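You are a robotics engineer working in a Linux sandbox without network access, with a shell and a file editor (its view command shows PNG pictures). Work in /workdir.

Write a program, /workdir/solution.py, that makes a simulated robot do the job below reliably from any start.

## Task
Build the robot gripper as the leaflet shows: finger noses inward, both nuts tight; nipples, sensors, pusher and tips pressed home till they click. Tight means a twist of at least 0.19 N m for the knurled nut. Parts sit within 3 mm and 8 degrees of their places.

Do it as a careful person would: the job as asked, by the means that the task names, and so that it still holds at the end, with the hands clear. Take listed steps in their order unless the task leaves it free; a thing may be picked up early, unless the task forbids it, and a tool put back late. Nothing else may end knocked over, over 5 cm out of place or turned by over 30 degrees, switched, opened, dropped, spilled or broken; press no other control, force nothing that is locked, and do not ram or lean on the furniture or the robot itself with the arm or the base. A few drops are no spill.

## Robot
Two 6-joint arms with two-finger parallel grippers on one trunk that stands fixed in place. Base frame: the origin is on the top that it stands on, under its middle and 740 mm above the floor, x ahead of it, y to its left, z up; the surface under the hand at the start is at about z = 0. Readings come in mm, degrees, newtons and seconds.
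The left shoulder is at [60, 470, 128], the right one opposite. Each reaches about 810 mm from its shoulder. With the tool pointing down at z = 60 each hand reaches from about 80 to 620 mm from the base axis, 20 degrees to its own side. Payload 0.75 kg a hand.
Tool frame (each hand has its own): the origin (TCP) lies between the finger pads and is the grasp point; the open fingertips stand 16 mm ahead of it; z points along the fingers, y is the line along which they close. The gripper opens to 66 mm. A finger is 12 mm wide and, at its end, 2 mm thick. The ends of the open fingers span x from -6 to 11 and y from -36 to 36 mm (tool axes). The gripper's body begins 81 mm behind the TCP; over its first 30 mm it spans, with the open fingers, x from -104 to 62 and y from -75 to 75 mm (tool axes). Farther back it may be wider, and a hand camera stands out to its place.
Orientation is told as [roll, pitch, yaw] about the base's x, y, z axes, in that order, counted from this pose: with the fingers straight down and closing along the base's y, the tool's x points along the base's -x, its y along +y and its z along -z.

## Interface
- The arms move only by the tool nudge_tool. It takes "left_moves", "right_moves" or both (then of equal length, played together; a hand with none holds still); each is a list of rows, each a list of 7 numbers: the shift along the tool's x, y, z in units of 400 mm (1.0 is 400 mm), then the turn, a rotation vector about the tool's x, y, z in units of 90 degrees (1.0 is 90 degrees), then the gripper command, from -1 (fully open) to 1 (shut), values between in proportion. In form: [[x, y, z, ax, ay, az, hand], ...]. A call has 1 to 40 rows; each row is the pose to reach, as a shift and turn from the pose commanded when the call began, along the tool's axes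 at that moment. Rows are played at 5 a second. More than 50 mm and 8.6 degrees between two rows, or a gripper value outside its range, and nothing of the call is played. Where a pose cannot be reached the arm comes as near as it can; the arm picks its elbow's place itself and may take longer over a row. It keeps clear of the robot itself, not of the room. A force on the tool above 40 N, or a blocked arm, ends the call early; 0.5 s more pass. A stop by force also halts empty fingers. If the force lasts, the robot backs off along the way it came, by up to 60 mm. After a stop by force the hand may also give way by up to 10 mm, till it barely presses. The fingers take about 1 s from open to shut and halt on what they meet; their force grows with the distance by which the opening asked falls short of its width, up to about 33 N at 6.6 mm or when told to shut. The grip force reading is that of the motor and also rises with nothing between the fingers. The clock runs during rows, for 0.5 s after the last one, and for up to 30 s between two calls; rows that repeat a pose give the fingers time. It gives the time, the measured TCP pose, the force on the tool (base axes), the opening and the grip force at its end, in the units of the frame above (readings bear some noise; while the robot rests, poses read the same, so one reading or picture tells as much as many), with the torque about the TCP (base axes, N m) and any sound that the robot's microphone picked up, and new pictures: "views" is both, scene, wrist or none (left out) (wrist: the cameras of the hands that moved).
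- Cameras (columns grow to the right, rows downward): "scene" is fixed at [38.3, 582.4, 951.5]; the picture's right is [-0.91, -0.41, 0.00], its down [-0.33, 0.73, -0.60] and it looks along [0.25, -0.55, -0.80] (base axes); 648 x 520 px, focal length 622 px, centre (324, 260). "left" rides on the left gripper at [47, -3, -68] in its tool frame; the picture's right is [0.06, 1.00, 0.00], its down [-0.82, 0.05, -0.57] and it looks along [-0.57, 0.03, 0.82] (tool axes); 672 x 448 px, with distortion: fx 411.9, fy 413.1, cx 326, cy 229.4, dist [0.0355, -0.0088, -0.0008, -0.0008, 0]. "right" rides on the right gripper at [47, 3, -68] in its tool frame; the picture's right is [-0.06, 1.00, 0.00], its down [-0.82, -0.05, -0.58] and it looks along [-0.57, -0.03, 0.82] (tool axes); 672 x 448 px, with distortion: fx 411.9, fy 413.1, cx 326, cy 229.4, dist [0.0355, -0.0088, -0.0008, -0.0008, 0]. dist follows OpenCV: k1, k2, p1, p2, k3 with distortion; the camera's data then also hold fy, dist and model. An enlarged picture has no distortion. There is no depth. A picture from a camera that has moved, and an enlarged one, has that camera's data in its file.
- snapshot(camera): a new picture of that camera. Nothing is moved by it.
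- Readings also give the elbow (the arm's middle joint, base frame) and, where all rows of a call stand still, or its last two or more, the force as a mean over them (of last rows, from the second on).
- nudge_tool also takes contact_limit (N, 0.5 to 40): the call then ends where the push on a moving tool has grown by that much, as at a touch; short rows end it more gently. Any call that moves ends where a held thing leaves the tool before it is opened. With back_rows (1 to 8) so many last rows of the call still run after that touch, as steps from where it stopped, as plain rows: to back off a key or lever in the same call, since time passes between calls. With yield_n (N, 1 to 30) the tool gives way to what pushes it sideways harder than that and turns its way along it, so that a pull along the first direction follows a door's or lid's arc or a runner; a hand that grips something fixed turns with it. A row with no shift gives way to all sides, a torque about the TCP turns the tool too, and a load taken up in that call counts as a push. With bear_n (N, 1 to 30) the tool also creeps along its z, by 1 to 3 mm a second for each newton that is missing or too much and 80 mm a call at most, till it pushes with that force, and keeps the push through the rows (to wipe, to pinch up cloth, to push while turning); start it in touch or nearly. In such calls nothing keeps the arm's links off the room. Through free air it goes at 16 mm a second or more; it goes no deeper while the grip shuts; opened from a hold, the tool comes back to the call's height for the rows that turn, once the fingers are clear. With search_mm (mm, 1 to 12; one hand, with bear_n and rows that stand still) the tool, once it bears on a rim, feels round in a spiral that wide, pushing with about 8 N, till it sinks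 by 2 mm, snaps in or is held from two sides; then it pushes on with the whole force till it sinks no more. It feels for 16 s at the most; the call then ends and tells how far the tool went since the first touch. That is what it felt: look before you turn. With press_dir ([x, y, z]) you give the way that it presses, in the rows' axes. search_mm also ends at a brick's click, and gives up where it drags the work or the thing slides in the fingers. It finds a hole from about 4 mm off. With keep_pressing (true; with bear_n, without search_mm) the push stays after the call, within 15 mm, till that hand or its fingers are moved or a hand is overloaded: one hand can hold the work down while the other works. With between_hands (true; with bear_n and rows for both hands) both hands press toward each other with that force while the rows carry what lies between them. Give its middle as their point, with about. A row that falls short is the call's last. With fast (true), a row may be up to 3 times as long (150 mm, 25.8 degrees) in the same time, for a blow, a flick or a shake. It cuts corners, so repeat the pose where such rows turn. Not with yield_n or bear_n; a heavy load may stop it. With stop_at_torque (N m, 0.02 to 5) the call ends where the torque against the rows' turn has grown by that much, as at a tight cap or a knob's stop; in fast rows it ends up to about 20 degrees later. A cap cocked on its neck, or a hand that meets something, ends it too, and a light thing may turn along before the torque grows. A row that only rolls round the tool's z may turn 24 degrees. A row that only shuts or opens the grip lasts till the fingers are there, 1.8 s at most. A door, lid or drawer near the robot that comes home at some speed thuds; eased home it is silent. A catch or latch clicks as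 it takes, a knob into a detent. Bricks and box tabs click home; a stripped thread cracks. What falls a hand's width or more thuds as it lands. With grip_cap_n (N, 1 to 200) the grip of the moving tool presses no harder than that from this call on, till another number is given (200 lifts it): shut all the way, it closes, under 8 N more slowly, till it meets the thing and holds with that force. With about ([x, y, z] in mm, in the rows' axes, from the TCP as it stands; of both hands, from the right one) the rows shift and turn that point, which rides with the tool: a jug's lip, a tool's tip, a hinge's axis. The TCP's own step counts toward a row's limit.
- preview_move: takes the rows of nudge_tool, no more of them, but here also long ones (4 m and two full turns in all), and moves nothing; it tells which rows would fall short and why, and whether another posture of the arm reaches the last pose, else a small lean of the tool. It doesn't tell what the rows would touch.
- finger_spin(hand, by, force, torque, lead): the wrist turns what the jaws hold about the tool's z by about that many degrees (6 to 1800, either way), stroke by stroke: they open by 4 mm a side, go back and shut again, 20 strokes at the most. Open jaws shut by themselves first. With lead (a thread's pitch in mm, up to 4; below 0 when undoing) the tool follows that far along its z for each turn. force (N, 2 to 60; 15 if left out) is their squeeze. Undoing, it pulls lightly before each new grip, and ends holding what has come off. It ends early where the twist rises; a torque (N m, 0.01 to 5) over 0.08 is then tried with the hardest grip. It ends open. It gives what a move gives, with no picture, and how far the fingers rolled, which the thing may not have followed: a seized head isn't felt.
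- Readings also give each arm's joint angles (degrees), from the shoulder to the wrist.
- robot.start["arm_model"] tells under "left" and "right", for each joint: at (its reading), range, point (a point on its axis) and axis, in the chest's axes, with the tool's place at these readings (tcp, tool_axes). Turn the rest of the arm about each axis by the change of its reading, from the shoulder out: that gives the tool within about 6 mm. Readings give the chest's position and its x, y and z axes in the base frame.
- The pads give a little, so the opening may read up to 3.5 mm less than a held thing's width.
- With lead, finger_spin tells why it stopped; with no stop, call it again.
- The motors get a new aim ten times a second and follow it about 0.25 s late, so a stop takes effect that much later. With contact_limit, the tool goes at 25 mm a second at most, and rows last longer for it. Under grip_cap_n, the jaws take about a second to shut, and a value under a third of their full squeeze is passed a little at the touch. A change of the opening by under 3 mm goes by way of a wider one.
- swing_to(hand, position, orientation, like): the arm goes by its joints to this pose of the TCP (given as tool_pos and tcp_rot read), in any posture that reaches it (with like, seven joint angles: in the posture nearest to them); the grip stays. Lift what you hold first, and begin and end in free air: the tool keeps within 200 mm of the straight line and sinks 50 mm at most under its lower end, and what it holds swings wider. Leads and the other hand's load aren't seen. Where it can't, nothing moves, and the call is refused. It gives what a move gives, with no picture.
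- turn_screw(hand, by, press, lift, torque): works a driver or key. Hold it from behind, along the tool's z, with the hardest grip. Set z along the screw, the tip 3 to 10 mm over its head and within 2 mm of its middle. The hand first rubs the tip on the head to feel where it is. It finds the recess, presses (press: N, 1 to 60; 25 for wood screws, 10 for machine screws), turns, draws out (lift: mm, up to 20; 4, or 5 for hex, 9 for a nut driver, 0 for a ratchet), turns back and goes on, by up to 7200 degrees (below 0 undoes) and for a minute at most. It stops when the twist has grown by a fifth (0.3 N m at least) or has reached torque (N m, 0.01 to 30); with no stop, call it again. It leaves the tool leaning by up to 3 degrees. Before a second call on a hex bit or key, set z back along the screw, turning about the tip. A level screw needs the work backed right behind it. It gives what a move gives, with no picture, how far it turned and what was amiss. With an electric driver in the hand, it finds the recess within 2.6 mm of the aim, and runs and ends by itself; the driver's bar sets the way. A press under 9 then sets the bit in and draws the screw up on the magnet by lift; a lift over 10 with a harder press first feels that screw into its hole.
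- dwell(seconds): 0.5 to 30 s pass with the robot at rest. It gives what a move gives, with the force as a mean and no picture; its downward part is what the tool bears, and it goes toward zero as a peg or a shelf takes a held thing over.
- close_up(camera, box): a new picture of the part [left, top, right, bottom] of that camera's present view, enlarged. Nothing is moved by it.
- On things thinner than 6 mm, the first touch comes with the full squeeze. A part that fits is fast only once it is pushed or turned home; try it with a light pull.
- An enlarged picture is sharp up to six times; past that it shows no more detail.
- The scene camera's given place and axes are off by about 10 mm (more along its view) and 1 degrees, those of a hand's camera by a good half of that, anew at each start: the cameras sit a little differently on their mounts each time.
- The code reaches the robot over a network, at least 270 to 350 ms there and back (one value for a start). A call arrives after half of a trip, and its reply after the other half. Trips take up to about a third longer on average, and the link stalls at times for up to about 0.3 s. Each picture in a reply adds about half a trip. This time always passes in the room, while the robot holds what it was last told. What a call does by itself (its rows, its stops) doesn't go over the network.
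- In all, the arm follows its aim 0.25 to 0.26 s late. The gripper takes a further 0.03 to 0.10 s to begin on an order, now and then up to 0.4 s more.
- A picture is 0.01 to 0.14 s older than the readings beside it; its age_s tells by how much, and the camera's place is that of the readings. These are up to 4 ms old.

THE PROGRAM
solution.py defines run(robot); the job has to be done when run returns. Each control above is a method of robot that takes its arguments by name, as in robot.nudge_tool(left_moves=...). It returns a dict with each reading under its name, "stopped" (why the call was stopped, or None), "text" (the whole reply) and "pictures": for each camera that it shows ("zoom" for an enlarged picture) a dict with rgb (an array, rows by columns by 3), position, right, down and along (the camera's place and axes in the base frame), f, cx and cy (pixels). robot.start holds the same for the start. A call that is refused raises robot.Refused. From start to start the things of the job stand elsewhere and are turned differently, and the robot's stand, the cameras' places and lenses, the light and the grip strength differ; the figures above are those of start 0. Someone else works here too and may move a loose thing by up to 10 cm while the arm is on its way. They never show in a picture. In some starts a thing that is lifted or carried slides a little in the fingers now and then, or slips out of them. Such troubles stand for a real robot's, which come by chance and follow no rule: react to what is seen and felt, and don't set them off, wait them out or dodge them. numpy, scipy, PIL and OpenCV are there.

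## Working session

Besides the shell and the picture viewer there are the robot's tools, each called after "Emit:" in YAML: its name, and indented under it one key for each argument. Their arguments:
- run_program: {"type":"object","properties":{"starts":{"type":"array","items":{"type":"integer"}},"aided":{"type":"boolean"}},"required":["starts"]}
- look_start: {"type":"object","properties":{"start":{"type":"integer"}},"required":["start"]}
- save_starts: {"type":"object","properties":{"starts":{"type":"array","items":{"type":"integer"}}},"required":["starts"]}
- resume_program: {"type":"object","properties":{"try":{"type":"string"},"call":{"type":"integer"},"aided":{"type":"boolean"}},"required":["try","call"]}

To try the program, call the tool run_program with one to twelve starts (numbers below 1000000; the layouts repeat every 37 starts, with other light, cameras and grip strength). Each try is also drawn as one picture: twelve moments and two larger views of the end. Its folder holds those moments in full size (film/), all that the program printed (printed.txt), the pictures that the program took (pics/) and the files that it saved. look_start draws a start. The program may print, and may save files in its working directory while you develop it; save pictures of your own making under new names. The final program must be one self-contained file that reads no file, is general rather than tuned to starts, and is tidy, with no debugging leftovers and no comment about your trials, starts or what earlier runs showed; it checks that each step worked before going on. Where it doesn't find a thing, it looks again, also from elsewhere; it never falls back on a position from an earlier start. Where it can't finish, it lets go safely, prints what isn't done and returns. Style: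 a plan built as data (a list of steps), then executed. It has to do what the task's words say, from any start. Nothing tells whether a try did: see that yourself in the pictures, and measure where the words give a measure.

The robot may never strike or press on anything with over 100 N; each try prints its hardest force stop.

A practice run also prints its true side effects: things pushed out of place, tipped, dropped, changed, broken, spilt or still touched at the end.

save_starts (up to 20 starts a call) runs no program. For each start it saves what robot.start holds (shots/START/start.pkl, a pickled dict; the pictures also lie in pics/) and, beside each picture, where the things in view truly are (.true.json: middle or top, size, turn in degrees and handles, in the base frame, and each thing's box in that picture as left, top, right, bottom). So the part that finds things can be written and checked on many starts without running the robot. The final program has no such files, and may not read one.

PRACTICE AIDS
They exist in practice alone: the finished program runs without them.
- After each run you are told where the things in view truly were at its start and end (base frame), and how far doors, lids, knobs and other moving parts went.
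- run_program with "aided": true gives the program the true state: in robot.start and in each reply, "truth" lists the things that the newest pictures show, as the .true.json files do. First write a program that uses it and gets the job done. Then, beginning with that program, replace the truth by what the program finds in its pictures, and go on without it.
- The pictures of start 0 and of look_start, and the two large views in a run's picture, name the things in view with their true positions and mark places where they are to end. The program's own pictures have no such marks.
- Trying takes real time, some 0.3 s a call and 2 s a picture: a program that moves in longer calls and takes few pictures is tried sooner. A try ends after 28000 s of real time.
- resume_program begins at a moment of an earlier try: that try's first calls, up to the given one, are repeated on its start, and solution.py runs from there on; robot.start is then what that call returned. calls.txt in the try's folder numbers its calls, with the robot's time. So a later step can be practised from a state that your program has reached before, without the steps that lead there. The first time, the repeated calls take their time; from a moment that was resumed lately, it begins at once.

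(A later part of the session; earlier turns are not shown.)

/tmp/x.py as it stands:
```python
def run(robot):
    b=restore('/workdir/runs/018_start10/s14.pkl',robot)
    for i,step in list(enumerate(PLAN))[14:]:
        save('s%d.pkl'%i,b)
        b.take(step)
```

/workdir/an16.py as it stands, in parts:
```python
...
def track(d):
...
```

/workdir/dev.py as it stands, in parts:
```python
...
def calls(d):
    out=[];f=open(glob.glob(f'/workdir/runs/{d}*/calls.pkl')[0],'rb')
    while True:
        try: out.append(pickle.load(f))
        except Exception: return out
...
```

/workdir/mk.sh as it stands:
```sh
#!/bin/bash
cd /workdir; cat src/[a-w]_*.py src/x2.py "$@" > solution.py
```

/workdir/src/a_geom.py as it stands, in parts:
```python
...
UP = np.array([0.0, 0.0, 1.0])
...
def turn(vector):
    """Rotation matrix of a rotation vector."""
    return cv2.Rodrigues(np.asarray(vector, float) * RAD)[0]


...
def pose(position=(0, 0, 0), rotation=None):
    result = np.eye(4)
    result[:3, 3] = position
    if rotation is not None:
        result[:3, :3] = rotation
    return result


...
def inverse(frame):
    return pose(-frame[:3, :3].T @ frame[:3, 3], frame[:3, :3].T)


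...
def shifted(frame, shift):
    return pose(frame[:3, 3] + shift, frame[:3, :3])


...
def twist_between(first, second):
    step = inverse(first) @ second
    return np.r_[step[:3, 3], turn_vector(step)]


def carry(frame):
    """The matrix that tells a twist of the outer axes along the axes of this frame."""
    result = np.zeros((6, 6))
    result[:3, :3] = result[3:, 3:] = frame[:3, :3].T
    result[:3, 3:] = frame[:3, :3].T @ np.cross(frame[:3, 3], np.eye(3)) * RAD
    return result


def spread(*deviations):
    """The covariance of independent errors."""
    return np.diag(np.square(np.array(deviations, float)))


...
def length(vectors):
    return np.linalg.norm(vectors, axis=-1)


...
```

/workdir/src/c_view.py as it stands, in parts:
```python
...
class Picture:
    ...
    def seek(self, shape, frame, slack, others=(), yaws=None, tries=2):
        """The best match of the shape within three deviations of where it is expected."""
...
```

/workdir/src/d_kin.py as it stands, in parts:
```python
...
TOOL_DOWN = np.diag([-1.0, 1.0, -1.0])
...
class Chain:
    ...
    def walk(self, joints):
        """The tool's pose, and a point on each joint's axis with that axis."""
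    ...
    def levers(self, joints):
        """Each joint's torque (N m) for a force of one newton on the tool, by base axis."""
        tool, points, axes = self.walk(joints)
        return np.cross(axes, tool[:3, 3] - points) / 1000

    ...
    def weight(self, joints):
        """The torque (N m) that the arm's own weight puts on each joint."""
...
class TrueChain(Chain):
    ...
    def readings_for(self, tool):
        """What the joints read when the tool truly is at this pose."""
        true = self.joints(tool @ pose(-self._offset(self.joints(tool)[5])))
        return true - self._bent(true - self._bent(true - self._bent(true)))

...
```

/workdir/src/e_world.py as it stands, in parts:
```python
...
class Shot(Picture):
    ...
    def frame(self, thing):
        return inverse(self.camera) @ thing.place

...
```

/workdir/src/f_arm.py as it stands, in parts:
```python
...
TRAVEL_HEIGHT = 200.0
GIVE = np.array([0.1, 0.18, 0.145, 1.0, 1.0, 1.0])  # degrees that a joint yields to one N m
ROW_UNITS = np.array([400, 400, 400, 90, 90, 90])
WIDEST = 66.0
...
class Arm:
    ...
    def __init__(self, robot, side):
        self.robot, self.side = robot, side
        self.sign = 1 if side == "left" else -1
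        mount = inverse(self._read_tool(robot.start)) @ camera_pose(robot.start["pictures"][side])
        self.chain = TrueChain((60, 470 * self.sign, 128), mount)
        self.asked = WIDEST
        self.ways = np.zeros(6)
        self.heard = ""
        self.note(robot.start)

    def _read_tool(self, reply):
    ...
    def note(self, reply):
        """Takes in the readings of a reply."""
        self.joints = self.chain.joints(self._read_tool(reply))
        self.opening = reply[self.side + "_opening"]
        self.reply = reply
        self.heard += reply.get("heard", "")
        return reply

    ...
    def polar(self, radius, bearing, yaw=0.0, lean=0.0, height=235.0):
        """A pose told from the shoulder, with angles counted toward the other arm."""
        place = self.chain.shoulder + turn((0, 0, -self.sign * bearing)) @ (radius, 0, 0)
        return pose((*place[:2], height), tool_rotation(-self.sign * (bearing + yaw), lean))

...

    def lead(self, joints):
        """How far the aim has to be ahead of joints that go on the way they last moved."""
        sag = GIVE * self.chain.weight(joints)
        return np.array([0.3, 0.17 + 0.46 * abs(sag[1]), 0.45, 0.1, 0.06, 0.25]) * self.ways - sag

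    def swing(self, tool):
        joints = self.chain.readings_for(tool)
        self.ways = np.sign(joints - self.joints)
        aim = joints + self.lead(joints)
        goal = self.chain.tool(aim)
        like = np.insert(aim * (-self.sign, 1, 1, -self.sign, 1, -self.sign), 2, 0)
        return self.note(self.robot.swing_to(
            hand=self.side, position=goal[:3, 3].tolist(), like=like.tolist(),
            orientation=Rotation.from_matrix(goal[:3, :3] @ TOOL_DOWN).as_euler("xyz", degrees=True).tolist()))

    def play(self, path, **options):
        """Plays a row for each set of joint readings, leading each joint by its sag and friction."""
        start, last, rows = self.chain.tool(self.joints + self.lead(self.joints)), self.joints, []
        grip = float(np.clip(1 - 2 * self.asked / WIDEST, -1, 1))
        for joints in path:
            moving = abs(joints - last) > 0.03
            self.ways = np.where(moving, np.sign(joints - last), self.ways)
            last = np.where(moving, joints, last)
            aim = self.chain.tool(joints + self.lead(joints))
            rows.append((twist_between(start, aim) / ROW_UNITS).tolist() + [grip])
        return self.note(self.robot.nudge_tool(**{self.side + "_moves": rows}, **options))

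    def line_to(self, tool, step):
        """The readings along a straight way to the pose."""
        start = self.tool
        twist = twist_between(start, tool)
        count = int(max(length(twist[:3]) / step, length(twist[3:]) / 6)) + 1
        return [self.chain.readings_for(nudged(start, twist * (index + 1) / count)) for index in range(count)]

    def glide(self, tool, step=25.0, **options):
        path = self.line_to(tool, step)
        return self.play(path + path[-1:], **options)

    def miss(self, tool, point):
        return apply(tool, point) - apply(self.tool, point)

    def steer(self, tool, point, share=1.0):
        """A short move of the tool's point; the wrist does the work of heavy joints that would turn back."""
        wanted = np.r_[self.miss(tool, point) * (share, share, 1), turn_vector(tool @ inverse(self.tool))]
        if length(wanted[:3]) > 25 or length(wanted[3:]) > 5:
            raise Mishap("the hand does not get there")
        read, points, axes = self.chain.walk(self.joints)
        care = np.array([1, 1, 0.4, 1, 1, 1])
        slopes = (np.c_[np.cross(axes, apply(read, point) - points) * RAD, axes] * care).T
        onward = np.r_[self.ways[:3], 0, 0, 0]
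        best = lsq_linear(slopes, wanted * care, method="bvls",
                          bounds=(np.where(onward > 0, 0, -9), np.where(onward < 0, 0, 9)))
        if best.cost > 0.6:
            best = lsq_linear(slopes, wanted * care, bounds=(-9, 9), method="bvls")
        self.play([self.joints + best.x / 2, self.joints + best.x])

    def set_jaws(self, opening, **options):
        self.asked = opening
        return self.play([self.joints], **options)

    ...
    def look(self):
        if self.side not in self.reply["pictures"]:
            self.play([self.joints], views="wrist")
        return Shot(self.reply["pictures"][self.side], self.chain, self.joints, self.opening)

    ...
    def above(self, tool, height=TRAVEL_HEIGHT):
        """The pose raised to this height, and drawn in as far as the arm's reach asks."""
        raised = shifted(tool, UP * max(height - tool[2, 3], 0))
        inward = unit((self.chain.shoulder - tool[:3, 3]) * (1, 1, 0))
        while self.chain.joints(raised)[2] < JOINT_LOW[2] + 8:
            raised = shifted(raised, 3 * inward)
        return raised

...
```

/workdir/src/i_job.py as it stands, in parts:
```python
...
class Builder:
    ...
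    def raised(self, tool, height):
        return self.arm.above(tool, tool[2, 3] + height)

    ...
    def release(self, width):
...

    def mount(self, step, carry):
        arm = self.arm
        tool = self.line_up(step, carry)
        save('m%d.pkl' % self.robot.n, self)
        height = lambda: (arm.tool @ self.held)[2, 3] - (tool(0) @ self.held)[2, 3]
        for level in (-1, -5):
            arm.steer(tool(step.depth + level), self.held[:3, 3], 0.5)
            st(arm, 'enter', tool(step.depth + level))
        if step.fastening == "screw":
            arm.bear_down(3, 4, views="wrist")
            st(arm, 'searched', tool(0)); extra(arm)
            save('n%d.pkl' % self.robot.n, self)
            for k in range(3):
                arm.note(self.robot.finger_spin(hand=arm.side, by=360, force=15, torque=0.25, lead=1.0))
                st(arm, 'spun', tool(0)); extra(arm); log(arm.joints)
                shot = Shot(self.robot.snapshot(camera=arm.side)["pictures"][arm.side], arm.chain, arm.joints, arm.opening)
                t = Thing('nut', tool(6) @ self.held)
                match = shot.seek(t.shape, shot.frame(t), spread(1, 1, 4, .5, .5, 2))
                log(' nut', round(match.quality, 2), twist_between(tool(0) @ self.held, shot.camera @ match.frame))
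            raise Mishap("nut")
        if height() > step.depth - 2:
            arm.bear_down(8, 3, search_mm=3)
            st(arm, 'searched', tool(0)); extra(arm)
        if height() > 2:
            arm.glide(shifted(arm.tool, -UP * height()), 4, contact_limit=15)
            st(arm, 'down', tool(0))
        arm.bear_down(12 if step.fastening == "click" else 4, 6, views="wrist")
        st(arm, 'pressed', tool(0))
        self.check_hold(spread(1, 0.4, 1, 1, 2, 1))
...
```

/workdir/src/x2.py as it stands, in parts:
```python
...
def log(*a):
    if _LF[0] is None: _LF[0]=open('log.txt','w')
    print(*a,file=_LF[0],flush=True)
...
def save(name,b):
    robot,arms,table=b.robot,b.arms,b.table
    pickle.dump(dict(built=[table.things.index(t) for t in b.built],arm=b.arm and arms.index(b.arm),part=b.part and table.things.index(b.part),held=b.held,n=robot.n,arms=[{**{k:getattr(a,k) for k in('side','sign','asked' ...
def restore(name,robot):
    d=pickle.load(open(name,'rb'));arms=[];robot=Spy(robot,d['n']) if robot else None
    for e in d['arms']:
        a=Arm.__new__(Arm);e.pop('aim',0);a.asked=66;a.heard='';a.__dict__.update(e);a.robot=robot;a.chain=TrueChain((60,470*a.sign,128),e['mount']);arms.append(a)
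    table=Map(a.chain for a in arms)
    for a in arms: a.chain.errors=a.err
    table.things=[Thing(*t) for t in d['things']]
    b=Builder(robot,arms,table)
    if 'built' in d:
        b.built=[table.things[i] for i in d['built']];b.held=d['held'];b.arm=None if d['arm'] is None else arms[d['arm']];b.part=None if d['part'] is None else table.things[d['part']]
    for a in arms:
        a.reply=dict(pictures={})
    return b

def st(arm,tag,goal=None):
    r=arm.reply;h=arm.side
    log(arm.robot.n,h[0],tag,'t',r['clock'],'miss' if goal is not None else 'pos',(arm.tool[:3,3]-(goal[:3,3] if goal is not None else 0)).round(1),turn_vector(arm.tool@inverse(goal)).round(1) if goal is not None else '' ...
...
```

```bash
cd /workdir
python3 - <<'E'
p='src/f_arm.py';s=open(p).read()
a=s.index('    def play(');b=s.index('    def line_to(')
s=s[:a]+'''    def _send(self, twists, **options):
        grip = float(np.clip(1 - 2 * self.asked / WIDEST, -1, 1))
        rows = [(twist / ROW_UNITS).tolist() + [grip] for twist in twists]
        return self.note(self.robot.nudge_tool(**{self.side + "_moves": rows}, **options))

    def play(self, path, **options):
        """Plays a row for each set of joint readings, leading each joint by its sag and friction."""
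        start, last, twists = self.chain.tool(self.joints + self.lead(self.joints)), self.joints, []
        for joints in path:
            moving = abs(joints - last) > 0.03
            self.ways = np.where(moving, np.sign(joints - last), self.ways)
            last = np.where(moving, joints, last)
            twists.append(twist_between(start, self.chain.tool(joints + self.lead(joints))))
        return self._send(twists, **options)

    def roll(self, by, rests=0, **options):
        """Turns the last joint alone, and tells the twist (N m) against it at the end."""
        count = int(abs(by) / 20) + 1
        angles = np.r_[np.arange(1, count + 1) * by / count, [by] * rests]
        self.ways[5] = np.sign(by)
        return self._send(np.outer(angles, (0, 0, 0, 0, 0, 1)), **options)[self.side + "_ft_torque"][2]

'''+s[b:]
open(p,'w').write(s)
p='src/i_job.py';s=open(p).read()
a=s.index("            for k in range(3):\n                arm.note(self.robot.finger_spin");b=s.index("        if height() > step.depth - 2:")
s=s[:a]+'''            return self.screw_on(tool(0) @ self.held, carry)
'''+s[b:]
s=s.replace('''    def mount(self''','''    def regrip(self, nut, roll):
        arm = self.arm
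        arm.set_jaws(38)
        arm.roll(roll - arm.joints[5], views="wrist")
        shot = arm.look()
        match = shot.seek(nut.shape, shot.frame(nut), spread(1, 1, 2, 0.3, 0.3, 1))
        nut.place = shot.camera @ match.frame
        tool = pose(nut.place[:3, 3] + UP * 20, arm.tool[:3, :3])
        log('  nut', round(match.quality, 2), nut.place[:3, 3], arm.miss(tool, (0, 0, 0)))
        if length(arm.miss(tool, (0, 0, 0)) * (1, 1, 0.6)) > 1.3:
            arm.steer(tool, (0, 0, 0))
            st(arm, 'centred', tool)
        arm.set_jaws(0)

    def screw_on(self, seat, carry):
        arm, nut = self.arm, self.part
        nut.place = arm.tool @ self.held
        low, high = -140, 140
        left, idle = 1750, []
        while left > 30:
            if high - arm.joints[5] < 30:
                self.regrip(nut, low)
            before = arm.joints[5]
            idle.append(arm.roll(min(high - before, left), 3, stop_at_torque=0.1))
            left -= arm.joints[5] - before
            st(arm, 'ran %.2f' % idle[-1])
        done = False
        for _ in range(6):
            self.regrip(nut, low)
            rise, start = 0, arm.tool
            while arm.joints[5] < high - 15 and length(arm.miss(start, (0, 0, 0))[:2]) < 2.5 and not done:
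                if rise < 0.07:
                    start = arm.tool
                before = arm.joints[5]
                rise = arm.roll(5 if rise >= 0.07 else 15, 3) - np.median(idle)
                left -= arm.joints[5] - before
                log(self.robot.n, 'turned', round(1750 - left), 'rise %.2f' % rise, arm.miss(start, (0, 0, 0)), arm.opening, arm.reply.get('heard', ''))
                done = rise >= 0.3
            if done:
                break
        self.held = inverse(arm.tool) @ seat
        self.release(carry.width)
        nut.place = seat
        self.built.append(nut)

    def mount(self''')
open(p,'w').write(s)
E
./mk.sh /tmp/x.py
```

```text
(no output)
```

Emit:
resume_program:
  try: "018_start10"
  call: 361

```text
start 10: the program crashed; ended at 1222 s after 273 calls; force stops 0; side effects: none; picture: runs/026_start10/film.png
truly, at the start (base frame, mm): gripper flange middle [197.0, 44.0, 37.0], turned -12.0 degrees; dowel pin middle [343.0, -1.0, 15.0], turned -135.0 degrees; dowel pin middle [171.0, -109.0, 15.0], turned 28.0 degrees; orange cushion ring middle [425.0, -469.0, 5.0], turned -104.0 degrees; yellow housing middle [428.0, -71.0, 12.0], turned 87.0 degrees; piston middle [422.0, -341.0, 24.0], turned 30.0 degrees; blue guide plate middle [55.0, 291.0, 7.0], turned -159.0 degrees; jaw slide middle [376.0, -208.0, 18.0], turned 82.0 degrees; jaw slide middle [248.0, -355.0, 18.0], turned -116.0 degrees; black cover plate middle [277.0, 299.0, 5.0], turned -60.0 degrees; gripper finger middle [184.0, -313.0, 24.0], turned 93.0 degrees; gripper finger middle [165.0, -248.0, 24.0], turned 120.0 degrees; brass hose nipple middle [120.0, -57.0, 17.0], turned -111.0 degrees; brass hose nipple middle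 [364.0, -413.0, 17.0], turned 5.0 degrees; green sensor middle [76.0, -349.0, 18.0], turned -53.0 degrees; green sensor middle [526.0, -293.0, 18.0], turned 173.0 degrees
truly, at the end (base frame, mm): gripper flange middle [196.0, 42.0, 37.0], turned -13.0 degrees; yellow housing middle [202.0, 63.0, 26.0], turned -13.0 degrees; blue guide plate middle [200.0, 64.0, 45.0], turned -13.0 degrees; jaw slide middle [168.0, 72.0, 60.0], turned 167.0 degrees; black cover plate middle [201.0, 63.0, 56.0], turned -13.0 degrees; gripper finger middle [227.0, 58.0, 86.0], turned 167.0 degrees; gripper finger middle [173.0, 71.0, 86.0], turned -13.0 degrees; brass hose nipple middle [209.0, 6.0, 21.0], turned -13.0 degrees; brass hose nipple middle [168.0, 16.0, 21.0], turned -14.0 degrees; green sensor middle [250.0, -4.0, 22.0], turned -81.0 degrees; green sensor middle [127.0, 25.0, 22.0], turned -110.0 degrees; knurled nut middle [129.0, 81.0, 70.0], turned 16.0 degrees; knurled nut middle [273.0, 47.0, 70.0], turned 145.0 degrees; white pusher middle [201.0, 64.0, 72.0], turned 20.0 degrees; pin holder middle [240.0, -195.0, 8.0], turned -90.0 degrees; leaflet middle [580.0, 30.0, 133.0], turned -90.0 degrees
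Traceback (most recent call last):
  File "solution.py", line 1556, in run
    b.take(step)
    ~~~~~~^^^^^^
  File "solution.py", line 1511, in take
    self.pick(thing, carry)
    ~~~~~~~~~^^^^^^^^^^^^^^
  File "solution.py", line 1350, in pick
    self.travel(thing.place @ carry.grasp)
    ~~~~~~~~~~~^^^^^^^^^^^^^^^^^^^^^^^^^^^
  File "solution.py", line 1341, in travel
    self.arm.rise()
    ~~~~~~~~~~~~~^^
  File "solution.py", line 1104, in rise
    self.glide(self.above(self.tool), 35)
    ~~~~~~~~~~^^^^^^^^^^^^^^^^^^^^^^^^^^^
  File "solution.py", line 1052, in glide
    return self.play(path + path[-1:], **options)
           ~~~~~~~~~^^^^^^^^^^^^^^^^^^^^^^^^^^^^^
  File "solution.py", line 1034, in play
    return self._send(twists, **options)
           ~~~~~~~~~~^^^^^^^^^^^^^^^^^^^
  File "solution.py", line 1024, in _send
    return self.note(self.robot.nudge_tool(**{self.side + "_moves": rows}, **options))
                     ~~~~~~~~~~~~~~~~~~~~~^^^^^^^^^^^^^^^^^^^^^^^^^^^^^^^^^^^^^^^^^^^
  File "solution.py", line 1526, in call
    r=getattr(s._r,name)(**k);s.n+=1
Refused: row 1 steps farther than a row can; nothing moved
```

```bash
cd /workdir && grep -v "rise -\?0.0[0-3]" runs/026_start10*/log.txt | grep -v "held\|lifted\|shut" | cut -c1-190
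```

```text
## 361 nut [ 239. -416.] right direct cost 3.1 joints [ 17. -16. 151.   0.  45.  -1.] [83. 46. 47.  0. 87.  6.] 0.2
  seen nut 0.85 [-0.9  -0.16 -0.01  0.01  0.01 -0.02]
366 r at part t 685.6 miss [0.1 0.4 0.1] [-0.   0.1  0. ] F [0.7, 0.0, 4.1] open 39.7 0.1  
  flange 0.9 59 [ 0.45 -0.1  -0.19] [-0.02 -0.09  0.08]
  flange 1.0 46 [-0.11 -0.38 -0.03] [-0.   -0.   -0.02]
373 r near t 699.3 miss [-1.4 -1.1  5.5] [-0.1  0.1 -0. ] F [0.0, -0.7, -3.7] open 24.8 29.5  
374 r near t 700.5 miss [0.2 3.1 6. ] [ 1.2 -0.3  0.1] F [0.7, 19.3, 1.9] open 24.8 30.5  
375 r enter t 701.9 miss [-0.   0.8  0.5] [0.6 0.  0.1] F [1.3, 18.2, 0.8] open 24.8 30.1  
376 r enter t 703.1 miss [-0.1  0.8  0.4] [0.6 0.  0. ] F [2.0, 17.1, 0.7] open 24.8 29.8  
377 r searched t 704.8 miss [-0.1  0.2  6.1] [ 1.  -0.1 -0. ] F [0.7, 11.7, 7.2] open 24.8 30.4  
    TEXT ["right joints allow a turn about the tool's z of: [160.0, -180.0]"]
378 r ran 0.09 t 707.8 pos [131.4  80.3  87. ]  F [-0.2, 2.8, 4.9] open 24.8 30.6  
  nut 0.84 [130.39  81.99  66.71] [-1.41 -1.    0.08]
381 r centred t 714.5 miss [ 1.5  1.3 -0.2] [ 0.1 -0.1  0.3] F [0.3, 7.9, 1.2] open 37.8 0.1  
383 r ran 0.09 t 723.2 pos [129.9  82.1  81.8]  F [-0.1, 2.8, -0.9] open 24.2 29.9  
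  nut 0.85 [130.26  81.1   66.08] [-0.13 -0.31  2.9 ]
386 r centred t 729.7 miss [ 0.1 -1.3 -2.2] [-0.5  0.1  0.4] F [-1.2, -6.7, -2.8] open 38.4 0.0  
388 r ran 0.12 t 737.8 pos [130.6  81.   83.6]  F [-0.1, 2.6, 0.4] open 24.2 29.8  
  nut 0.85 [129.68  80.62  65.58] [-0.87  1.13  0.65]
391 r centred t 744.2 miss [ 0.5  1.3 -0.1] [0.7 0.1 0.3] F [-0.2, 5.6, -0.3] open 38.4 0.1  
393 r ran 0.10 t 753.6 pos [130.4  81.3  85.2]  F [0.2, 0.7, -0.1] open 24.8 30.2  
  nut 0.87 [130.31  80.99  64.32] [-0.46 -1.23  1.69]
396 r centred t 760.3 miss [ 0.3  0.5 -1.3] [-0.2 -0.1  0.2] F [0.3, 10.0, -0.7] open 37.8 0.1  
398 r ran 0.14 t 768.2 pos [130.3  80.2  83. ]  F [-0.5, 0.7, 0.3] open 25.1 29.9  
  nut 0.87 [130.05  80.63  63.78] [-0.52 -0.99 -0.27]
402 r ran 0.08 t 781.3 pos [130.4  80.2  84.2]  F [0.3, 1.6, 0.4] open 24.2 30.5  
  nut 0.86 [129.87  80.56  62.84] [-0.38 -0.56 -2.92]
405 r centred t 787.7 miss [ 0.6  0.3 -0.1] [ 0.1 -0.1  0.2] F [1.9, 15.0, 1.4] open 38.4 0.1  
407 r ran 0.10 t 793.8 pos [130.1  80.4  82.7]  F [2.7, 15.0, 2.9] open 24.5 30.3  
  nut 0.87 [129.74  80.45  61.99] [-0.2   0.72 -0.77]
414 turned 1809 rise 0.04 [-0.  -0.1  0. ] 25.1 
  nut 0.87 [130.18  80.81  60.89] [-0.57 -0.42 -4.02]
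431 r centred t 836.5 miss [-0.2 -0.1  0. ] [0.  0.2 0.6] F [1.0, 13.4, 1.3] open 37.8 0.1  
441 turned 2154 rise 0.06 [ 0.1  0.  -0. ] 24.8 
442 turned 2169 rise 0.05 [ 0.31  0.8  -0.02] 24.5 
443 turned 2183 rise 0.08 [ 0.39  0.2  -0.01] 24.2 
444 turned 2188 rise 0.11 [ 0.49  0.3  -0.  ] 24.2 
445 turned 2194 rise 0.14 [ 0.69 -0.    0.09] 24.2 
446 turned 2198 rise 0.15 [ 0.58 -0.3   0.1 ] 24.5 
447 turned 2203 rise 0.25 [ 0.68 -0.2  -0.01] 24.5 
448 turned 2208 rise 0.18 [ 1.59  0.29 -0.22] 24.5 
  nut 0.87 [129.92  79.5   61.01] [ 1.96 -0.67  1.68]
452 r centred t 871.9 miss [-1.3  0.6 -1.4] [ 0.1 -0.1  0.6] F [0.6, 11.5, 0.4] open 38.4 0.0  
454 turned 2228 rise 0.32 [-0.9  -0.19 -0.18] 24.5 
455 r open t 876.0 pos [130.   78.8  79.8]  F [0.5, 9.8, 0.0] open 34.4 0.1  
456  left 0.87 [-1.21 -0.04  0.41 -0.13 -0.04 -0.  ]
## 456 nut [ 550. -230.] right [ 456. -276.] cost 7.9 joints [14. 40. 78. 40. 60. 84.] [10. 28. 99. 40. 63. 63.] 2.0
  seen nut 0.92 [-0.68 -0.89  0.49  0.   -0.    0.  ]
461 r at part t 891.3 miss [-0.3  0.8  0.3] [0.2 0.2 0.1] F [2.0, 0.2, 3.2] open 40.6 0.0  
467 r near table t 902.7 miss [ 0.6 -0.5  2.4] [0.1 0.1 0.1] F [1.7, 0.7, 3.0] open 24.8 29.8  
468 r on table t 904.4 miss [ 0.  -0.5  0.3] [0.2 0.1 0.1] F [3.3, -0.1, 5.1] open 24.8 29.8  
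469 r open t 906.1 pos [ 456.9 -281.4   16.3]  F [-2.6, -0.4, -0.5] open 33.8 0.0  
470  left 0.94 [ 0.12  0.19  0.76 -0.03  0.03  0.  ]
## 470 nut [ 456. -276.] right direct cost 2.9 joints [26. 25. 95.  0. 59. 11.] [67. 47. 44.  0. 89.  5.] 0.2
  seen nut 0.88 [ 1.    0.11  0.15  0.02  0.   -0.02]
475 r at part t 918.0 miss [-1.8 -1.2 -0.9] [-0.3  0.5 -0. ] F [-2.5, -0.7, 2.3] open 39.7 0.1  
  flange 0.81 43 [-0.74 -0.15 -0.1 ] [ 0.01  0.04 -0.02]
  flange 0.97 32 [-0.14 -0.54 -0.07] [0.02 0.02 0.43]
482 r near t 930.4 miss [-0.6 -1.1 -2.7] [-0.7  0.4 -0.1] F [-3.8, -9.0, -1.3] open 24.8 29.6  
483 r near t 931.6 miss [ 0.4 -0.4 -2.2] [-0.8  0.3  0.4] F [-7.2, -16.5, -3.7] open 24.8 29.8  
484 r enter t 932.9 miss [0.8 0.7 1.6] [-0.6  0.  -0.2] F [-3.6, -11.9, -1.5] open 24.8 30.3  
485 r enter t 934.1 miss [0.5 1.5 1. ] [-0.4  0.1  0.3] F [1.6, 4.7, 4.7] open 24.5 29.9  
486 r searched t 935.8 miss [0.7 1.3 6.7] [-0.5  0.1  0.3] F [4.0, 10.0, 9.3] open 24.5 30.0  
    TEXT ["right joints allow a turn about the tool's z of: [170.0, -180.0]"]
487 r ran 0.15 t 939.6 pos [273.8  49.   85.7]  F [4.9, 10.7, 8.7] open 24.5 29.9  
  nut 0.88 [274.    47.75  66.51] [ 0.55 -1.03  6.4 ]
490 r centred t 946.4 miss [-0.8  1.   8.2] [ 0.4 -0.1  0.6] F [-1.3, -2.3, -4.3] open 38.4 0.0  
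492 r ran 0.09 t 952.1 pos [273.8  49.9  95.8]  F [4.1, 12.9, -0.6] open 24.2 29.8  
  nut 0.88 [274.19  47.81  66.23] [ -2.72  -0.71 -14.23]
495 r centred t 958.9 miss [-0.7 -0.8 -4.2] [-0.6  0.3 -0.2] F [7.9, 17.2, 1.1] open 38.1 0.0  
497 r ran 0.09 t 967.2 pos [274.6  44.8  81.2]  F [2.1, 3.1, 0.7] open 24.5 29.9  
  nut 0.89 [273.27  45.33  65.27] [ 2.55 -0.11  2.45]
500 r centred t 973.8 miss [-0.3 -0.  -1.9] [ 0.  -0.7  0.3] F [1.7, 4.6, -1.9] open 37.5 0.1  
502 r ran 0.09 t 979.5 pos [274.2  44.9  83.5]  F [2.8, 5.1, -1.4] open 25.1 30.7  
  nut 0.88 [273.24  45.02  64.49] [-0.8  -0.66  0.45]
506 r ran 0.09 t 993.8 pos [273.4  45.8  84.3]  F [5.3, 10.9, -0.4] open 24.2 30.0  
  nut 0.87 [273.17  44.44  63.87] [ 0.13 -0.45 -1.37]
510 r ran 0.07 t 1008.2 pos [273.8  44.9  85.5]  F [2.0, 5.9, -0.2] open 24.2 29.6  
  nut 0.87 [273.47  45.07  62.73] [-0.99 -1.31 -3.06]
513 r centred t 1014.8 miss [0.6 0.4 0.4] [-0.3  0.1  0.3] F [2.9, 8.7, 0.0] open 38.4 0.1  
515 r ran 0.09 t 1019.9 pos [273.3  45.4  81.1]  F [6.8, 16.8, 1.4] open 24.8 30.4  
  nut 0.88 [273.6   44.94  62.7 ] [0.65 0.94 1.78]
518 r centred t 1026.2 miss [-0.7 -0.6 -1.4] [ 0.1 -0.   0.3] F [2.5, 5.2, -1.7] open 37.8 0.0  
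523 turned 1809 rise 0.04 [-0.  0.  0.] 25.1 
  nut 0.89 [272.97  43.53  61.72] [-0.38 -1.08 -1.77]
540 r centred t 1063.9 miss [ 0.5  1.6 -0.7] [ 0.1 -0.   0.3] F [5.7, 16.0, 0.5] open 37.8 0.0  
543 turned 2049 rise 0.05 [ 0.    0.3  -0.01] 24.8 
550 turned 2154 rise 0.06 [ 0.2  0.  -0. ] 24.8 
552 turned 2183 rise 0.16 [ 0.09 -0.2   0.01] 24.8 
553 turned 2189 rise 0.12 [ 0.6   0.19 -0.1 ] 25.1 
554 turned 2194 rise 0.12 [ 0.19 -0.2  -0.18] 24.8 
555 turned 2199 rise 0.04 [ 0.99 -0.01 -0.2 ] 24.5 
556 turned 2214 rise 0.25 [-0.3  -0.2  -0.09] 24.5 
557 turned 2218 rise 0.20 [ 0.59 -0.1  -0.01] 24.5 
558 turned 2224 rise 0.12 [ 1.28 -0.62  0.02] 24.5 
559 turned 2229 rise 0.08 [ 2.67 -0.73 -0.19] 24.2 
  nut 0.87 [273.17  43.64  61.33] [ 3.2  -0.7  -3.54]
562 r centred t 1101.6 miss [0.7 2.1 1.3] [ 0.4 -1.  -0. ] F [3.8, 9.1, 1.4] open 38.1 0.1  
564 turned 2243 rise 0.23 [-0.2   0.3  -0.09] 24.2 
565 turned 2248 rise 0.24 [-0.7   0.41 -0.09] 24.5 
566 turned 2253 rise 0.14 [-1.79  0.62  0.01] 24.2 
567 turned 2258 rise 0.16 [-2.68  1.03 -0.08] 23.9 
  nut 0.85 [273.3   43.52  61.31] [-3.77 -0.13 -1.25]
570 r centred t 1113.8 miss [ 1.4  1.2 -0.5] [-0.1  0.1 -0. ] F [5.0, 11.6, 0.8] open 37.8 0.0  
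572 turned 2272 rise 0.17 [-0.8   0.01  0.01] 24.2 
573 turned 2277 rise 0.18 [-1.1   0.12  0.02] 24.5 
574 turned 2283 rise 0.09 [-1.91  0.53  0.05] 24.5 
575 turned 2287 rise 0.28 [-2.89  0.93 -0.05] 24.2 
  nut 0.88 [273.    43.72  61.  ] [-0.38  0.82  1.3 ]
579 turned 2301 rise 0.11 [ 1.3   0.19 -0.12] 24.5 
580 turned 2306 rise 0.24 [ 0.48 -0.19 -0.  ] 24.5 
581 turned 2311 rise 0.22 [-0.52 -0.18 -0.18] 24.5 
582 turned 2316 rise 0.24 [-1.51  0.03 -0.37] 24.8 
583 turned 2321 rise 0.19 [-2.6   0.53 -0.26] 24.5 
  nut 0.87 [273.3   44.6   60.98] [0.21 2.01 1.  ]
586 r centred t 1138.3 miss [-0.5 -0.2 -0.3] [ 0.4 -0.4  0. ] F [0.1, -2.5, -1.5] open 38.4 0.1  
588 turned 2336 rise 0.13 [-0.59  0.4  -0.1 ] 24.2 
589 turned 2341 rise 0.18 [ 0.31  0.7  -0.12] 24.2 
590 turned 2346 rise 0.29 [ 0.02  0.8  -0.22] 24.5 
591 turned 2351 rise 0.24 [-0.98  0.61 -0.11] 24.8 
592 turned 2356 rise 0.20 [-1.77  1.22 -0.12] 24.2 
593 turned 2361 rise 0.15 [-3.14  1.93 -0.32] 23.9 
594 r open t 1150.9 pos [273.4  44.3  80.9]  F [1.2, 3.1, 0.8] open 33.8 0.0  
595  left 0.86 [-3.46 -0.88  0.72 -0.28 -0.7  -0.01]
## 595 finger [ 164. -253.] right direct cost 2.9 joints [  66.  -10.  139.    0.   51. -144.] [78. 45. 43.  0. 92.  1.] 0.0
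  seen finger 0.73 [-1.    1.35 -1.02 -0.04 -0.05 -0.51]
600 r at part t 1162.9 miss [-0.9  0.2  0.4] [0.2 0.1 0. ] F [1.4, 1.0, 3.2] open 46.8 0.0  
  flange 0.89 22 [-0.14  0.42 -0.77] [ 0.02  0.03 -1.05]
  flange 0.95 10 [0.13 0.03 0.21] [-0.   -0.01  0.01]
607 r near t 1175.8 miss [-0.4  0.2 -0.6] [-0.3 -0.7 -0.1] F [1.1, 2.5, 2.6] open 31.9 29.9  
608 r near t 1177.1 miss [-3.   0.2 -1.9] [-0.7  0.1  0.6] F [-2.1, -8.2, -1.6] open 31.9 30.2  
609 r enter t 1178.4 miss [-0.6  0.4 -0.7] [-0.9 -0.5 -0.3] F [-0.9, -11.4, -2.7] open 31.9 29.7  
610 r enter t 1179.6 miss [-0.5  1.1  1.5] [-0.7 -0.6 -0.2] F [1.2, 4.7, 3.2] open 31.9 30.3  
611 r down t 1181.3 miss [-0.5  1.1  8.3] [-0.8 -0.5 -0.1] F [2.4, 13.0, 3.2] open 31.9 30.2 stopped in row 2 (right hand): the force on the tool changed by as much as was asked; the command
612 r pressed t 1183.3 miss [-0.6  1.  -0.1] [-0.  -0.6  0.2] F [2.8, 12.4, 6.5] open 31.9 29.7  
  seat error [-0.44  0.6  -0.45 -0.63 -0.36  0.33]
613 r open t 1184.8 pos [174.6  75.9 109.1]  F [1.0, 0.2, 0.0] open 40.9 0.0  
614  left 0.84 [-0.25 -0.3  -0.87  0.11  0.4  -0.27]
## 614 finger [ 180. -319.] right direct cost 2.6 joints [ 52. -18. 146.   0.  52.  49.] [72. 46. 42.  0. 92. -4.] 0.0
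  seen finger 0.78 [-0.7  -0.15 -0.61  0.06  0.1  -0.14]
619 r at part t 1196.8 miss [ 0.9  0.5 -0.2] [-0.1 -0.1  0. ] F [0.3, 2.1, 3.5] open 47.1 0.0  
  flange 0.95 14 [ 0.33 -0.03  0.19] [ 0.    0.01 -0.01]
  flange 0.93 8 [-0.46  0.11 -0.02] [0. 0. 0.]
626 r near t 1209.8 miss [ 0.3 -0.4 -1.4] [-0.2 -0.1  0.2] F [-0.1, -0.7, 0.8] open 31.9 30.3  
627 r near t 1211.1 miss [-1.1  0.3  0.7] [-0.1  0.3  0.1] F [1.2, 4.4, 3.0] open 31.9 30.4  
628 r enter t 1212.4 miss [0.9 0.3 1.1] [-0.2 -0.2 -0.4] F [1.4, 3.8, 3.3] open 31.9 30.4  
629 r enter t 1213.6 miss [-1.2  0.4 -3. ] [-0.5  0.3  0.2] F [1.9, 4.2, 1.9] open 31.9 29.4  
630 r down t 1215.2 miss [-1.3  0.4 -0.5] [-0.4  0.2  0.2] F [5.3, 17.6, 2.7] open 31.9 30.1 stopped in row 2 (right hand): the force on the tool changed by as much as was asked; the command
631 r pressed t 1217.3 miss [-1.5  0.  -0.5] [ 0.4 -0.   0.3] F [3.7, 12.0, 7.9] open 31.9 30.7  
  seat error [ 1.57  0.01 -0.56 -0.31 -0.17  0.35]
632 r open t 1218.8 pos [228.7  59.5 107.2]  F [0.5, 0.2, 0.4] open 40.9 0.1  
633  left 0.87 [ 0.03  0.5  -0.12  0.76 -0.04 -0.04]
## 633 tip [ 375. -467.] right direct cost 3.0 joints [  1.   6. 125.   0.  49.  -1.] [77. 45. 40.  0. 95.  1.] 0.3
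```

```bash
cd /workdir && cat > an18.py <<'E'
from an16 import *
rows=[]
for d in ('016','018','020','026'):
  R={n:{x:y for x,y in r.items() if x!='pictures'} for n,name,k,r in calls(d)};last=None
  for n,name,a,k,q,c,tau,w in track(d):
    r=R[n];F=np.array(r[a.side+'_wrist_force'])
    tool,pts,ax=a.chain.walk(q)
    t=np.cross(ax[:3],pts[3]-pts[:3])@F/1000
    dq=q-last if last is not None else 0*q;last=q
    rows.append(np.r_[n,a.sign,q[:3],(c-q)[:3],t,w[:3],dq[:3],r[a.side+'_finger_force'],name=='swing_to'])
o=np.array(rows);np.save('/tmp/o.npy',o)
for sg in (-1,1):
 for j in range(3):
  m=(o[:,1]==sg)&(o[:,4]>60)
  A=np.c_[o[m,8+j],o[m,11+j],np.ones(m.sum())];y=o[m,5+j];x=np.linalg.lstsq(A,y,rcond=None)[0]
  print(sg,j,m.sum(),'lead~tau,w,1',x.round(3),'res',(y-A@x).std().round(2),end=' | ')
  m=(o[:,1]==sg)&(abs(o[:,14+j])>1)&(o[:,18]==0)
  s=np.sign(o[m,14+j]);A=np.c_[s,s*o[m,11+j],o[m,11+j],np.ones(m.sum())];y=o[m,8+j];x=np.linalg.lstsq(A,y,rcond=None)[0]
  print(m.sum(),'tau~s,sw,w,1',x.round(3),'res',(y-A@x).std().round(2))
E
python3 an18.py 2>&1 | tail
```

```text
-1 0 210 lead~tau,w,1 [-0.58  0.   -0.04] res 0.22 | 2 tau~s,sw,w,1 [-0.23  0.    0.   -0.11] res 0.0
-1 1 210 lead~tau,w,1 [-0.41 -0.13 -0.01] res 0.21 | 110 tau~s,sw,w,1 [-0.51 -0.13  0.04  0.14] res 0.69
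-1 2 210 lead~tau,w,1 [-0.42 -0.14  0.03] res 0.25 | 127 tau~s,sw,w,1 [-2.05  0.27  0.22 -0.44] res 0.46
1 0 39 lead~tau,w,1 [-0.81  0.    0.04] res 0.21 | 2 tau~s,sw,w,1 [-0.42  0.    0.    0.04] res 0.0
1 1 39 lead~tau,w,1 [-0.41 -0.11 -0.02] res 0.25 | 19 tau~s,sw,w,1 [-0.87 -0.03 -0.05  0.58] res 0.53
1 2 39 lead~tau,w,1 [-0.42 -0.04 -0.32] res 0.21 | 21 tau~s,sw,w,1 [-2.05  0.28 -0.01  0.46] res 0.28
```

```bash
cd /workdir && python3 - <<'E'
p='src/f_arm.py';s=open(p).read()
a=s.index('    def lead(');b=s.index('    def swing(')
s=s[:a]+'''    def band(self, joints):
        """How far friction keeps each joint behind its aim."""
        return np.array([0.3, 0.17 + 0.083 * abs(self.chain.weight(joints)[1]), 0.45, 0.1, 0.06, 0.25])

    def lead(self, joints):
        """How far the aim has to be ahead of joints that go on the way they last moved."""
        borne = -self.load * self.chain.levers(joints)[:, 2]
        return self.band(joints) * self.ways - SAG * self.chain.weight(joints) - GIVE * borne

    def feel_friction(self, trust=FT):
        """Reads from the force where in their friction bands the shoulder and the elbow stand."""
        _, points, axes = self.chain.walk(self.joints)
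        force = np.array(self.reply[self.side + "_wrist_force"]) + self.load * UP
        band = self.band(self.joints)[1:3]
        off = -GIVE * np.cross(axes[1:3], points[3] - points[1:3]) @ force / 1000 - band * self.ways[1:3]
        self.ways[1:3] += off / band * off ** 2 / (off ** 2 + trust[0] ** 2)

'''+s[b:]
s=s.replace('''GIVE = np.array([0.1, 0.18, 0.145, 1.0, 1.0, 1.0])  # degrees that a joint yields to one N m''','''SAG = np.array([0.0, 0.15, 0.145, 1.0, 1.0, 1.0])  # degrees for one N m of the arm's own weight
GIVE = 0.47  # degrees that a joint yields to one N m more
FT=[0.3]''')
s=s.replace('''        self.reply = reply
''','''        self.reply = reply
        self.feel_friction()
''').replace('''        self.heard = ""
''','''        self.heard = ""
        self.load = 0.0
''')
s=s.replace('''        rows = [(twist / ROW_UNITS).tolist() + [grip] for twist in twists]
''','''        rows = [(twist / ROW_UNITS).tolist() + [grip] for twist in twists[:40]]
''')
s=s.replace('''self.lead(self.joints)), self.joints, []''','''self.lead(self.joints)), self.joints, [np.zeros(6)]''')
s=s.replace('''            twists.append(twist_between(start, self.chain.tool(joints + self.lead(joints))))
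        return self._send(twists, **options)''','''            twist = twist_between(start, self.chain.tool(joints + self.lead(joints)))
            step = twist - twists[-1]
            twists += list(np.linspace(twists[-1], twist, int(max(length(step[:3]) / 48, length(step[3:]) / 8)) + 2)[1:])
        return self._send(twists[1:], **options)''')
s=s.replace("onward = np.r_[self.ways[:3], 0, 0, 0]","onward = np.r_[self.ways[:3].round(), 0, 0, 0]")
open(p,'w').write(s)
s=open('src/x2.py').read().replace("a.asked=66;","a.asked=66;a.load=0;");open('src/x2.py','w').write(s)
E
cat > /tmp/y.py <<'E'
def run(robot):
    b=restore('/workdir/runs/010_start10/state.pkl',robot)
    arm=b.arms[1]
    for r,lean in ((565,0),(565,18),(450,0)):
      for ft in (100,0.4,0.15):
        FT[0]=ft;rng=np.random.default_rng(0);E=[]
        T=arm.polar(r,62,0,lean,100)
        if ft==100: arm.rise();arm.swing(arm.above(T))
        for k in range(7):
            arm.glide(b.raised(T,45));arm.glide(shifted(T,UP*12))
            G=shifted(T,rng.normal(0,0.7,3));e=[]
            for h,s in ((7,1),(3,.7),(-1,.5)):
                arm.steer(shifted(G,UP*h),(0,0,25),s);e.append(turn((0,0,-62))@arm.miss(shifted(G,UP*h),(0,0,25)))
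            E.append(e)
        E=np.array(E);log(r,lean,ft,'rms',np.sqrt((E**2).mean(0)).ravel().round(1),'max',abs(E).max((0,1)).round(1))
E
./mk.sh /tmp/y.py
```

```text
(no output)
```

Emit:
resume_program:
  try: "010_start10"
  call: 63

```text
start 10: the program crashed; ended at 99 s after 1 calls; force stops 0; side effects: none; picture: runs/027_start10/film.png
truly, at the start (base frame, mm): gripper flange middle [197.0, 44.0, 37.0], turned -12.0 degrees; dowel pin middle [343.0, -1.0, 15.0], turned -135.0 degrees; dowel pin middle [171.0, -109.0, 15.0], turned 28.0 degrees; orange cushion ring middle [425.0, -469.0, 5.0], turned -104.0 degrees; yellow housing middle [428.0, -71.0, 12.0], turned 87.0 degrees; piston middle [422.0, -341.0, 24.0], turned 30.0 degrees; blue guide plate middle [55.0, 291.0, 7.0], turned -159.0 degrees; jaw slide middle [376.0, -208.0, 18.0], turned 82.0 degrees; jaw slide middle [248.0, -355.0, 18.0], turned -116.0 degrees; black cover plate middle [277.0, 299.0, 5.0], turned -60.0 degrees; gripper finger middle [184.0, -313.0, 24.0], turned 93.0 degrees; gripper finger middle [165.0, -248.0, 24.0], turned 120.0 degrees; brass hose nipple middle [120.0, -57.0, 17.0], turned -111.0 degrees; brass hose nipple middle [364.0, -413.0, 17.0], turned 5.0 degrees; green sensor middle [76.0, -349.0, 18.0], turned -53.0 degrees; green sensor middle [526.0, -293.0, 18.0], turned 173.0 degrees
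truly, at the end (base frame, mm): gripper flange middle [197.0, 44.0, 37.0], turned -12.0 degrees; dowel pin middle [343.0, -1.0, 15.0], turned -135.0 degrees; dowel pin middle [171.0, -109.0, 15.0], turned 28.0 degrees; orange cushion ring middle [425.0, -469.0, 5.0], turned -104.0 degrees; yellow housing middle [428.0, -71.0, 12.0], turned 87.0 degrees; piston middle [422.0, -341.0, 24.0], turned 30.0 degrees; blue guide plate middle [55.0, 291.0, 7.0], turned -159.0 degrees; jaw slide middle [376.0, -208.0, 18.0], turned 82.0 degrees; jaw slide middle [248.0, -355.0, 18.0], turned -116.0 degrees; black cover plate middle [277.0, 299.0, 5.0], turned -60.0 degrees; gripper finger middle [184.0, -313.0, 24.0], turned 93.0 degrees; gripper finger middle [165.0, -248.0, 24.0], turned 120.0 degrees; brass hose nipple middle [120.0, -57.0, 17.0], turned -111.0 degrees; brass hose nipple middle [364.0, -413.0, 17.0], turned 5.0 degrees; green sensor middle [76.0, -349.0, 18.0], turned -53.0 degrees; knurled nut middle [244.0, -414.0, 9.0], turned -14.0 degrees
Traceback (most recent call last):
  File "solution.py", line 1579, in run
    arm.glide(b.raised(T,45));arm.glide(shifted(T,UP*12))
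              ~~~~~~~~^^^^^^
  File "solution.py", line 1363, in raised
    return self.arm.above(tool, tool[2, 3] + height)
           ^^^^^^^^^^^^^^
AttributeError: 'NoneType' object has no attribute 'above'
```

```bash
cd /workdir && cat runs/027_start10/log.txt
```

```text
cat: runs/027_start10/log.txt: No such file or directory
```

```bash
cd /workdir && sed -i 's/arm=b.arms\[1\]$/arm=b.arm=b.arms[1]/' /tmp/y.py && ./mk.sh /tmp/y.py
```

```text
(no output)
```

Emit:
resume_program:
  try: "010_start10"
  call: 63

```text
start 10: the program ran to its end; ended at 533 s after 320 calls; force stops 0; side effects: none; picture: runs/028_start10/film.png
truly, at the start (base frame, mm): gripper flange middle [197.0, 44.0, 37.0], turned -12.0 degrees; dowel pin middle [343.0, -1.0, 15.0], turned -135.0 degrees; dowel pin middle [171.0, -109.0, 15.0], turned 28.0 degrees; orange cushion ring middle [425.0, -469.0, 5.0], turned -104.0 degrees; yellow housing middle [428.0, -71.0, 12.0], turned 87.0 degrees; piston middle [422.0, -341.0, 24.0], turned 30.0 degrees; blue guide plate middle [55.0, 291.0, 7.0], turned -159.0 degrees; jaw slide middle [376.0, -208.0, 18.0], turned 82.0 degrees; jaw slide middle [248.0, -355.0, 18.0], turned -116.0 degrees; black cover plate middle [277.0, 299.0, 5.0], turned -60.0 degrees; gripper finger middle [184.0, -313.0, 24.0], turned 93.0 degrees; gripper finger middle [165.0, -248.0, 24.0], turned 120.0 degrees; brass hose nipple middle [120.0, -57.0, 17.0], turned -111.0 degrees; brass hose nipple middle [364.0, -413.0, 17.0], turned 5.0 degrees; green sensor middle [76.0, -349.0, 18.0], turned -53.0 degrees; green sensor middle [526.0, -293.0, 18.0], turned 173.0 degrees
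truly, at the end (base frame, mm): gripper flange middle [197.0, 44.0, 37.0], turned -12.0 degrees; dowel pin middle [343.0, -1.0, 15.0], turned -135.0 degrees; dowel pin middle [171.0, -109.0, 15.0], turned 28.0 degrees; orange cushion ring middle [425.0, -469.0, 5.0], turned -104.0 degrees; yellow housing middle [428.0, -71.0, 12.0], turned 87.0 degrees; piston middle [422.0, -341.0, 24.0], turned 30.0 degrees; blue guide plate middle [55.0, 291.0, 7.0], turned -159.0 degrees; jaw slide middle [248.0, -355.0, 18.0], turned -116.0 degrees; black cover plate middle [277.0, 299.0, 5.0], turned -60.0 degrees; gripper finger middle [184.0, -313.0, 24.0], turned 93.0 degrees; gripper finger middle [165.0, -248.0, 24.0], turned 120.0 degrees; brass hose nipple middle [120.0, -57.0, 17.0], turned -111.0 degrees; brass hose nipple middle [364.0, -413.0, 17.0], turned 5.0 degrees; green sensor middle [76.0, -349.0, 18.0], turned -53.0 degrees; knurled nut middle [244.0, -414.0, 9.0], turned -14.0 degrees; knurled nut middle [553.0, -225.0, 9.0], turned 116.0 degrees
```

```bash
cd /workdir && cat runs/028_start10/log.txt
```

```text
565 0 100 rms [0.9 1.  4.  1.3 0.6 3.  0.9 0.7 2.4] max [2.3 1.6 6.7]
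565 0 0.4 rms [1.3 0.7 4.1 1.1 0.7 3.4 1.1 0.5 2. ] max [2.5 1.1 6.9]
565 0 0.15 rms [0.5 0.5 3.2 1.2 0.7 2.1 1.5 0.9 2.3] max [2.6 1.8 5.6]
565 18 100 rms [1.5 0.4 2.9 0.6 0.7 1.5 0.5 0.5 1.5] max [3.5 1.3 4.9]
565 18 0.4 rms [1.  0.6 1.6 0.5 0.5 0.9 0.5 0.5 1.3] max [2.3 1.2 2.6]
565 18 0.15 rms [1.  0.9 3.2 0.8 0.6 1.5 0.7 0.4 1.5] max [1.8 1.7 4.6]
450 0 100 rms [0.5 0.4 1.2 0.4 0.5 1.1 0.4 0.6 0.7] max [0.7 1.3 1.7]
450 0 0.4 rms [0.9 0.5 0.9 0.9 0.4 0.7 0.6 0.6 1.8] max [1.7 1.1 2.5]
450 0 0.15 rms [0.5 0.4 1.6 0.7 0.5 1.5 0.6 0.7 2. ] max [1.3 1.4 3.6]
```

```bash
cd /workdir && cat > /tmp/y.py <<'E'
def run(robot):
    b=restore('/workdir/runs/010_start10/state.pkl',robot)
    arm=b.arm=b.arms[1];rng=np.random.default_rng(0)
    def go(aim):
        goal = arm.chain.tool(aim)
        like = np.insert(aim * (-arm.sign, 1, 1, -arm.sign, 1, -arm.sign), 2, 0)
        arm.note(arm.robot.swing_to(hand=arm.side, position=goal[:3, 3].tolist(), like=like.tolist(),orientation=Rotation.from_matrix(goal[:3, :3] @ TOOL_DOWN).as_euler("xyz", degrees=True).tolist()))
    T=arm.polar(560,62,0,0,130);arm.swing(arm.above(T))
    q=arm.chain.readings_for(T);aim=q+arm.lead(q);go(aim)
    for k in range(22):
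        d=np.zeros(6)
        if k<12: d[3:5]=rng.normal(0,0.35,2)
        else: d=arm.chain.joints(shifted(T,-3*UP))-arm.chain.joints(T)
        aim=aim+d;go(aim);j=np.array(arm.reply['right_joint angles'])[[0,1,3,4,5,6]]
        log(arm.reply['clock'],d[1:5].round(2),(aim-j)[1:5].round(2))
E
./mk.sh /tmp/y.py
```

```text
(no output)
```

Emit:
resume_program:
  try: "010_start10"
  call: 63

```text
start 10: the program ran to its end; ended at 124 s after 24 calls; force stops 0; side effects: none; picture: runs/029_start10/film.png
truly, at the start (base frame, mm): gripper flange middle [197.0, 44.0, 37.0], turned -12.0 degrees; dowel pin middle [343.0, -1.0, 15.0], turned -135.0 degrees; dowel pin middle [171.0, -109.0, 15.0], turned 28.0 degrees; orange cushion ring middle [425.0, -469.0, 5.0], turned -104.0 degrees; yellow housing middle [428.0, -71.0, 12.0], turned 87.0 degrees; piston middle [422.0, -341.0, 24.0], turned 30.0 degrees; blue guide plate middle [55.0, 291.0, 7.0], turned -159.0 degrees; jaw slide middle [376.0, -208.0, 18.0], turned 82.0 degrees; jaw slide middle [248.0, -355.0, 18.0], turned -116.0 degrees; black cover plate middle [277.0, 299.0, 5.0], turned -60.0 degrees; gripper finger middle [184.0, -313.0, 24.0], turned 93.0 degrees; gripper finger middle [165.0, -248.0, 24.0], turned 120.0 degrees; brass hose nipple middle [120.0, -57.0, 17.0], turned -111.0 degrees; brass hose nipple middle [364.0, -413.0, 17.0], turned 5.0 degrees; green sensor middle [76.0, -349.0, 18.0], turned -53.0 degrees; green sensor middle [526.0, -293.0, 18.0], turned 173.0 degrees
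truly, at the end (base frame, mm): gripper flange middle [197.0, 44.0, 37.0], turned -12.0 degrees; dowel pin middle [343.0, -1.0, 15.0], turned -135.0 degrees; dowel pin middle [171.0, -109.0, 15.0], turned 28.0 degrees; yellow housing middle [428.0, -71.0, 12.0], turned 87.0 degrees; piston middle [422.0, -341.0, 24.0], turned 30.0 degrees; blue guide plate middle [55.0, 291.0, 7.0], turned -159.0 degrees; jaw slide middle [376.0, -208.0, 18.0], turned 82.0 degrees; jaw slide middle [248.0, -355.0, 18.0], turned -116.0 degrees; black cover plate middle [277.0, 299.0, 5.0], turned -60.0 degrees; gripper finger middle [184.0, -313.0, 24.0], turned 93.0 degrees; gripper finger middle [165.0, -248.0, 24.0], turned 120.0 degrees; brass hose nipple middle [120.0, -57.0, 17.0], turned -111.0 degrees; brass hose nipple middle [364.0, -413.0, 17.0], turned 5.0 degrees; green sensor middle [76.0, -349.0, 18.0], turned -53.0 degrees; knurled nut middle [244.0, -414.0, 9.0], turned -14.0 degrees; white pusher middle [332.0, -268.0, 8.0], turned -23.0 degrees
```

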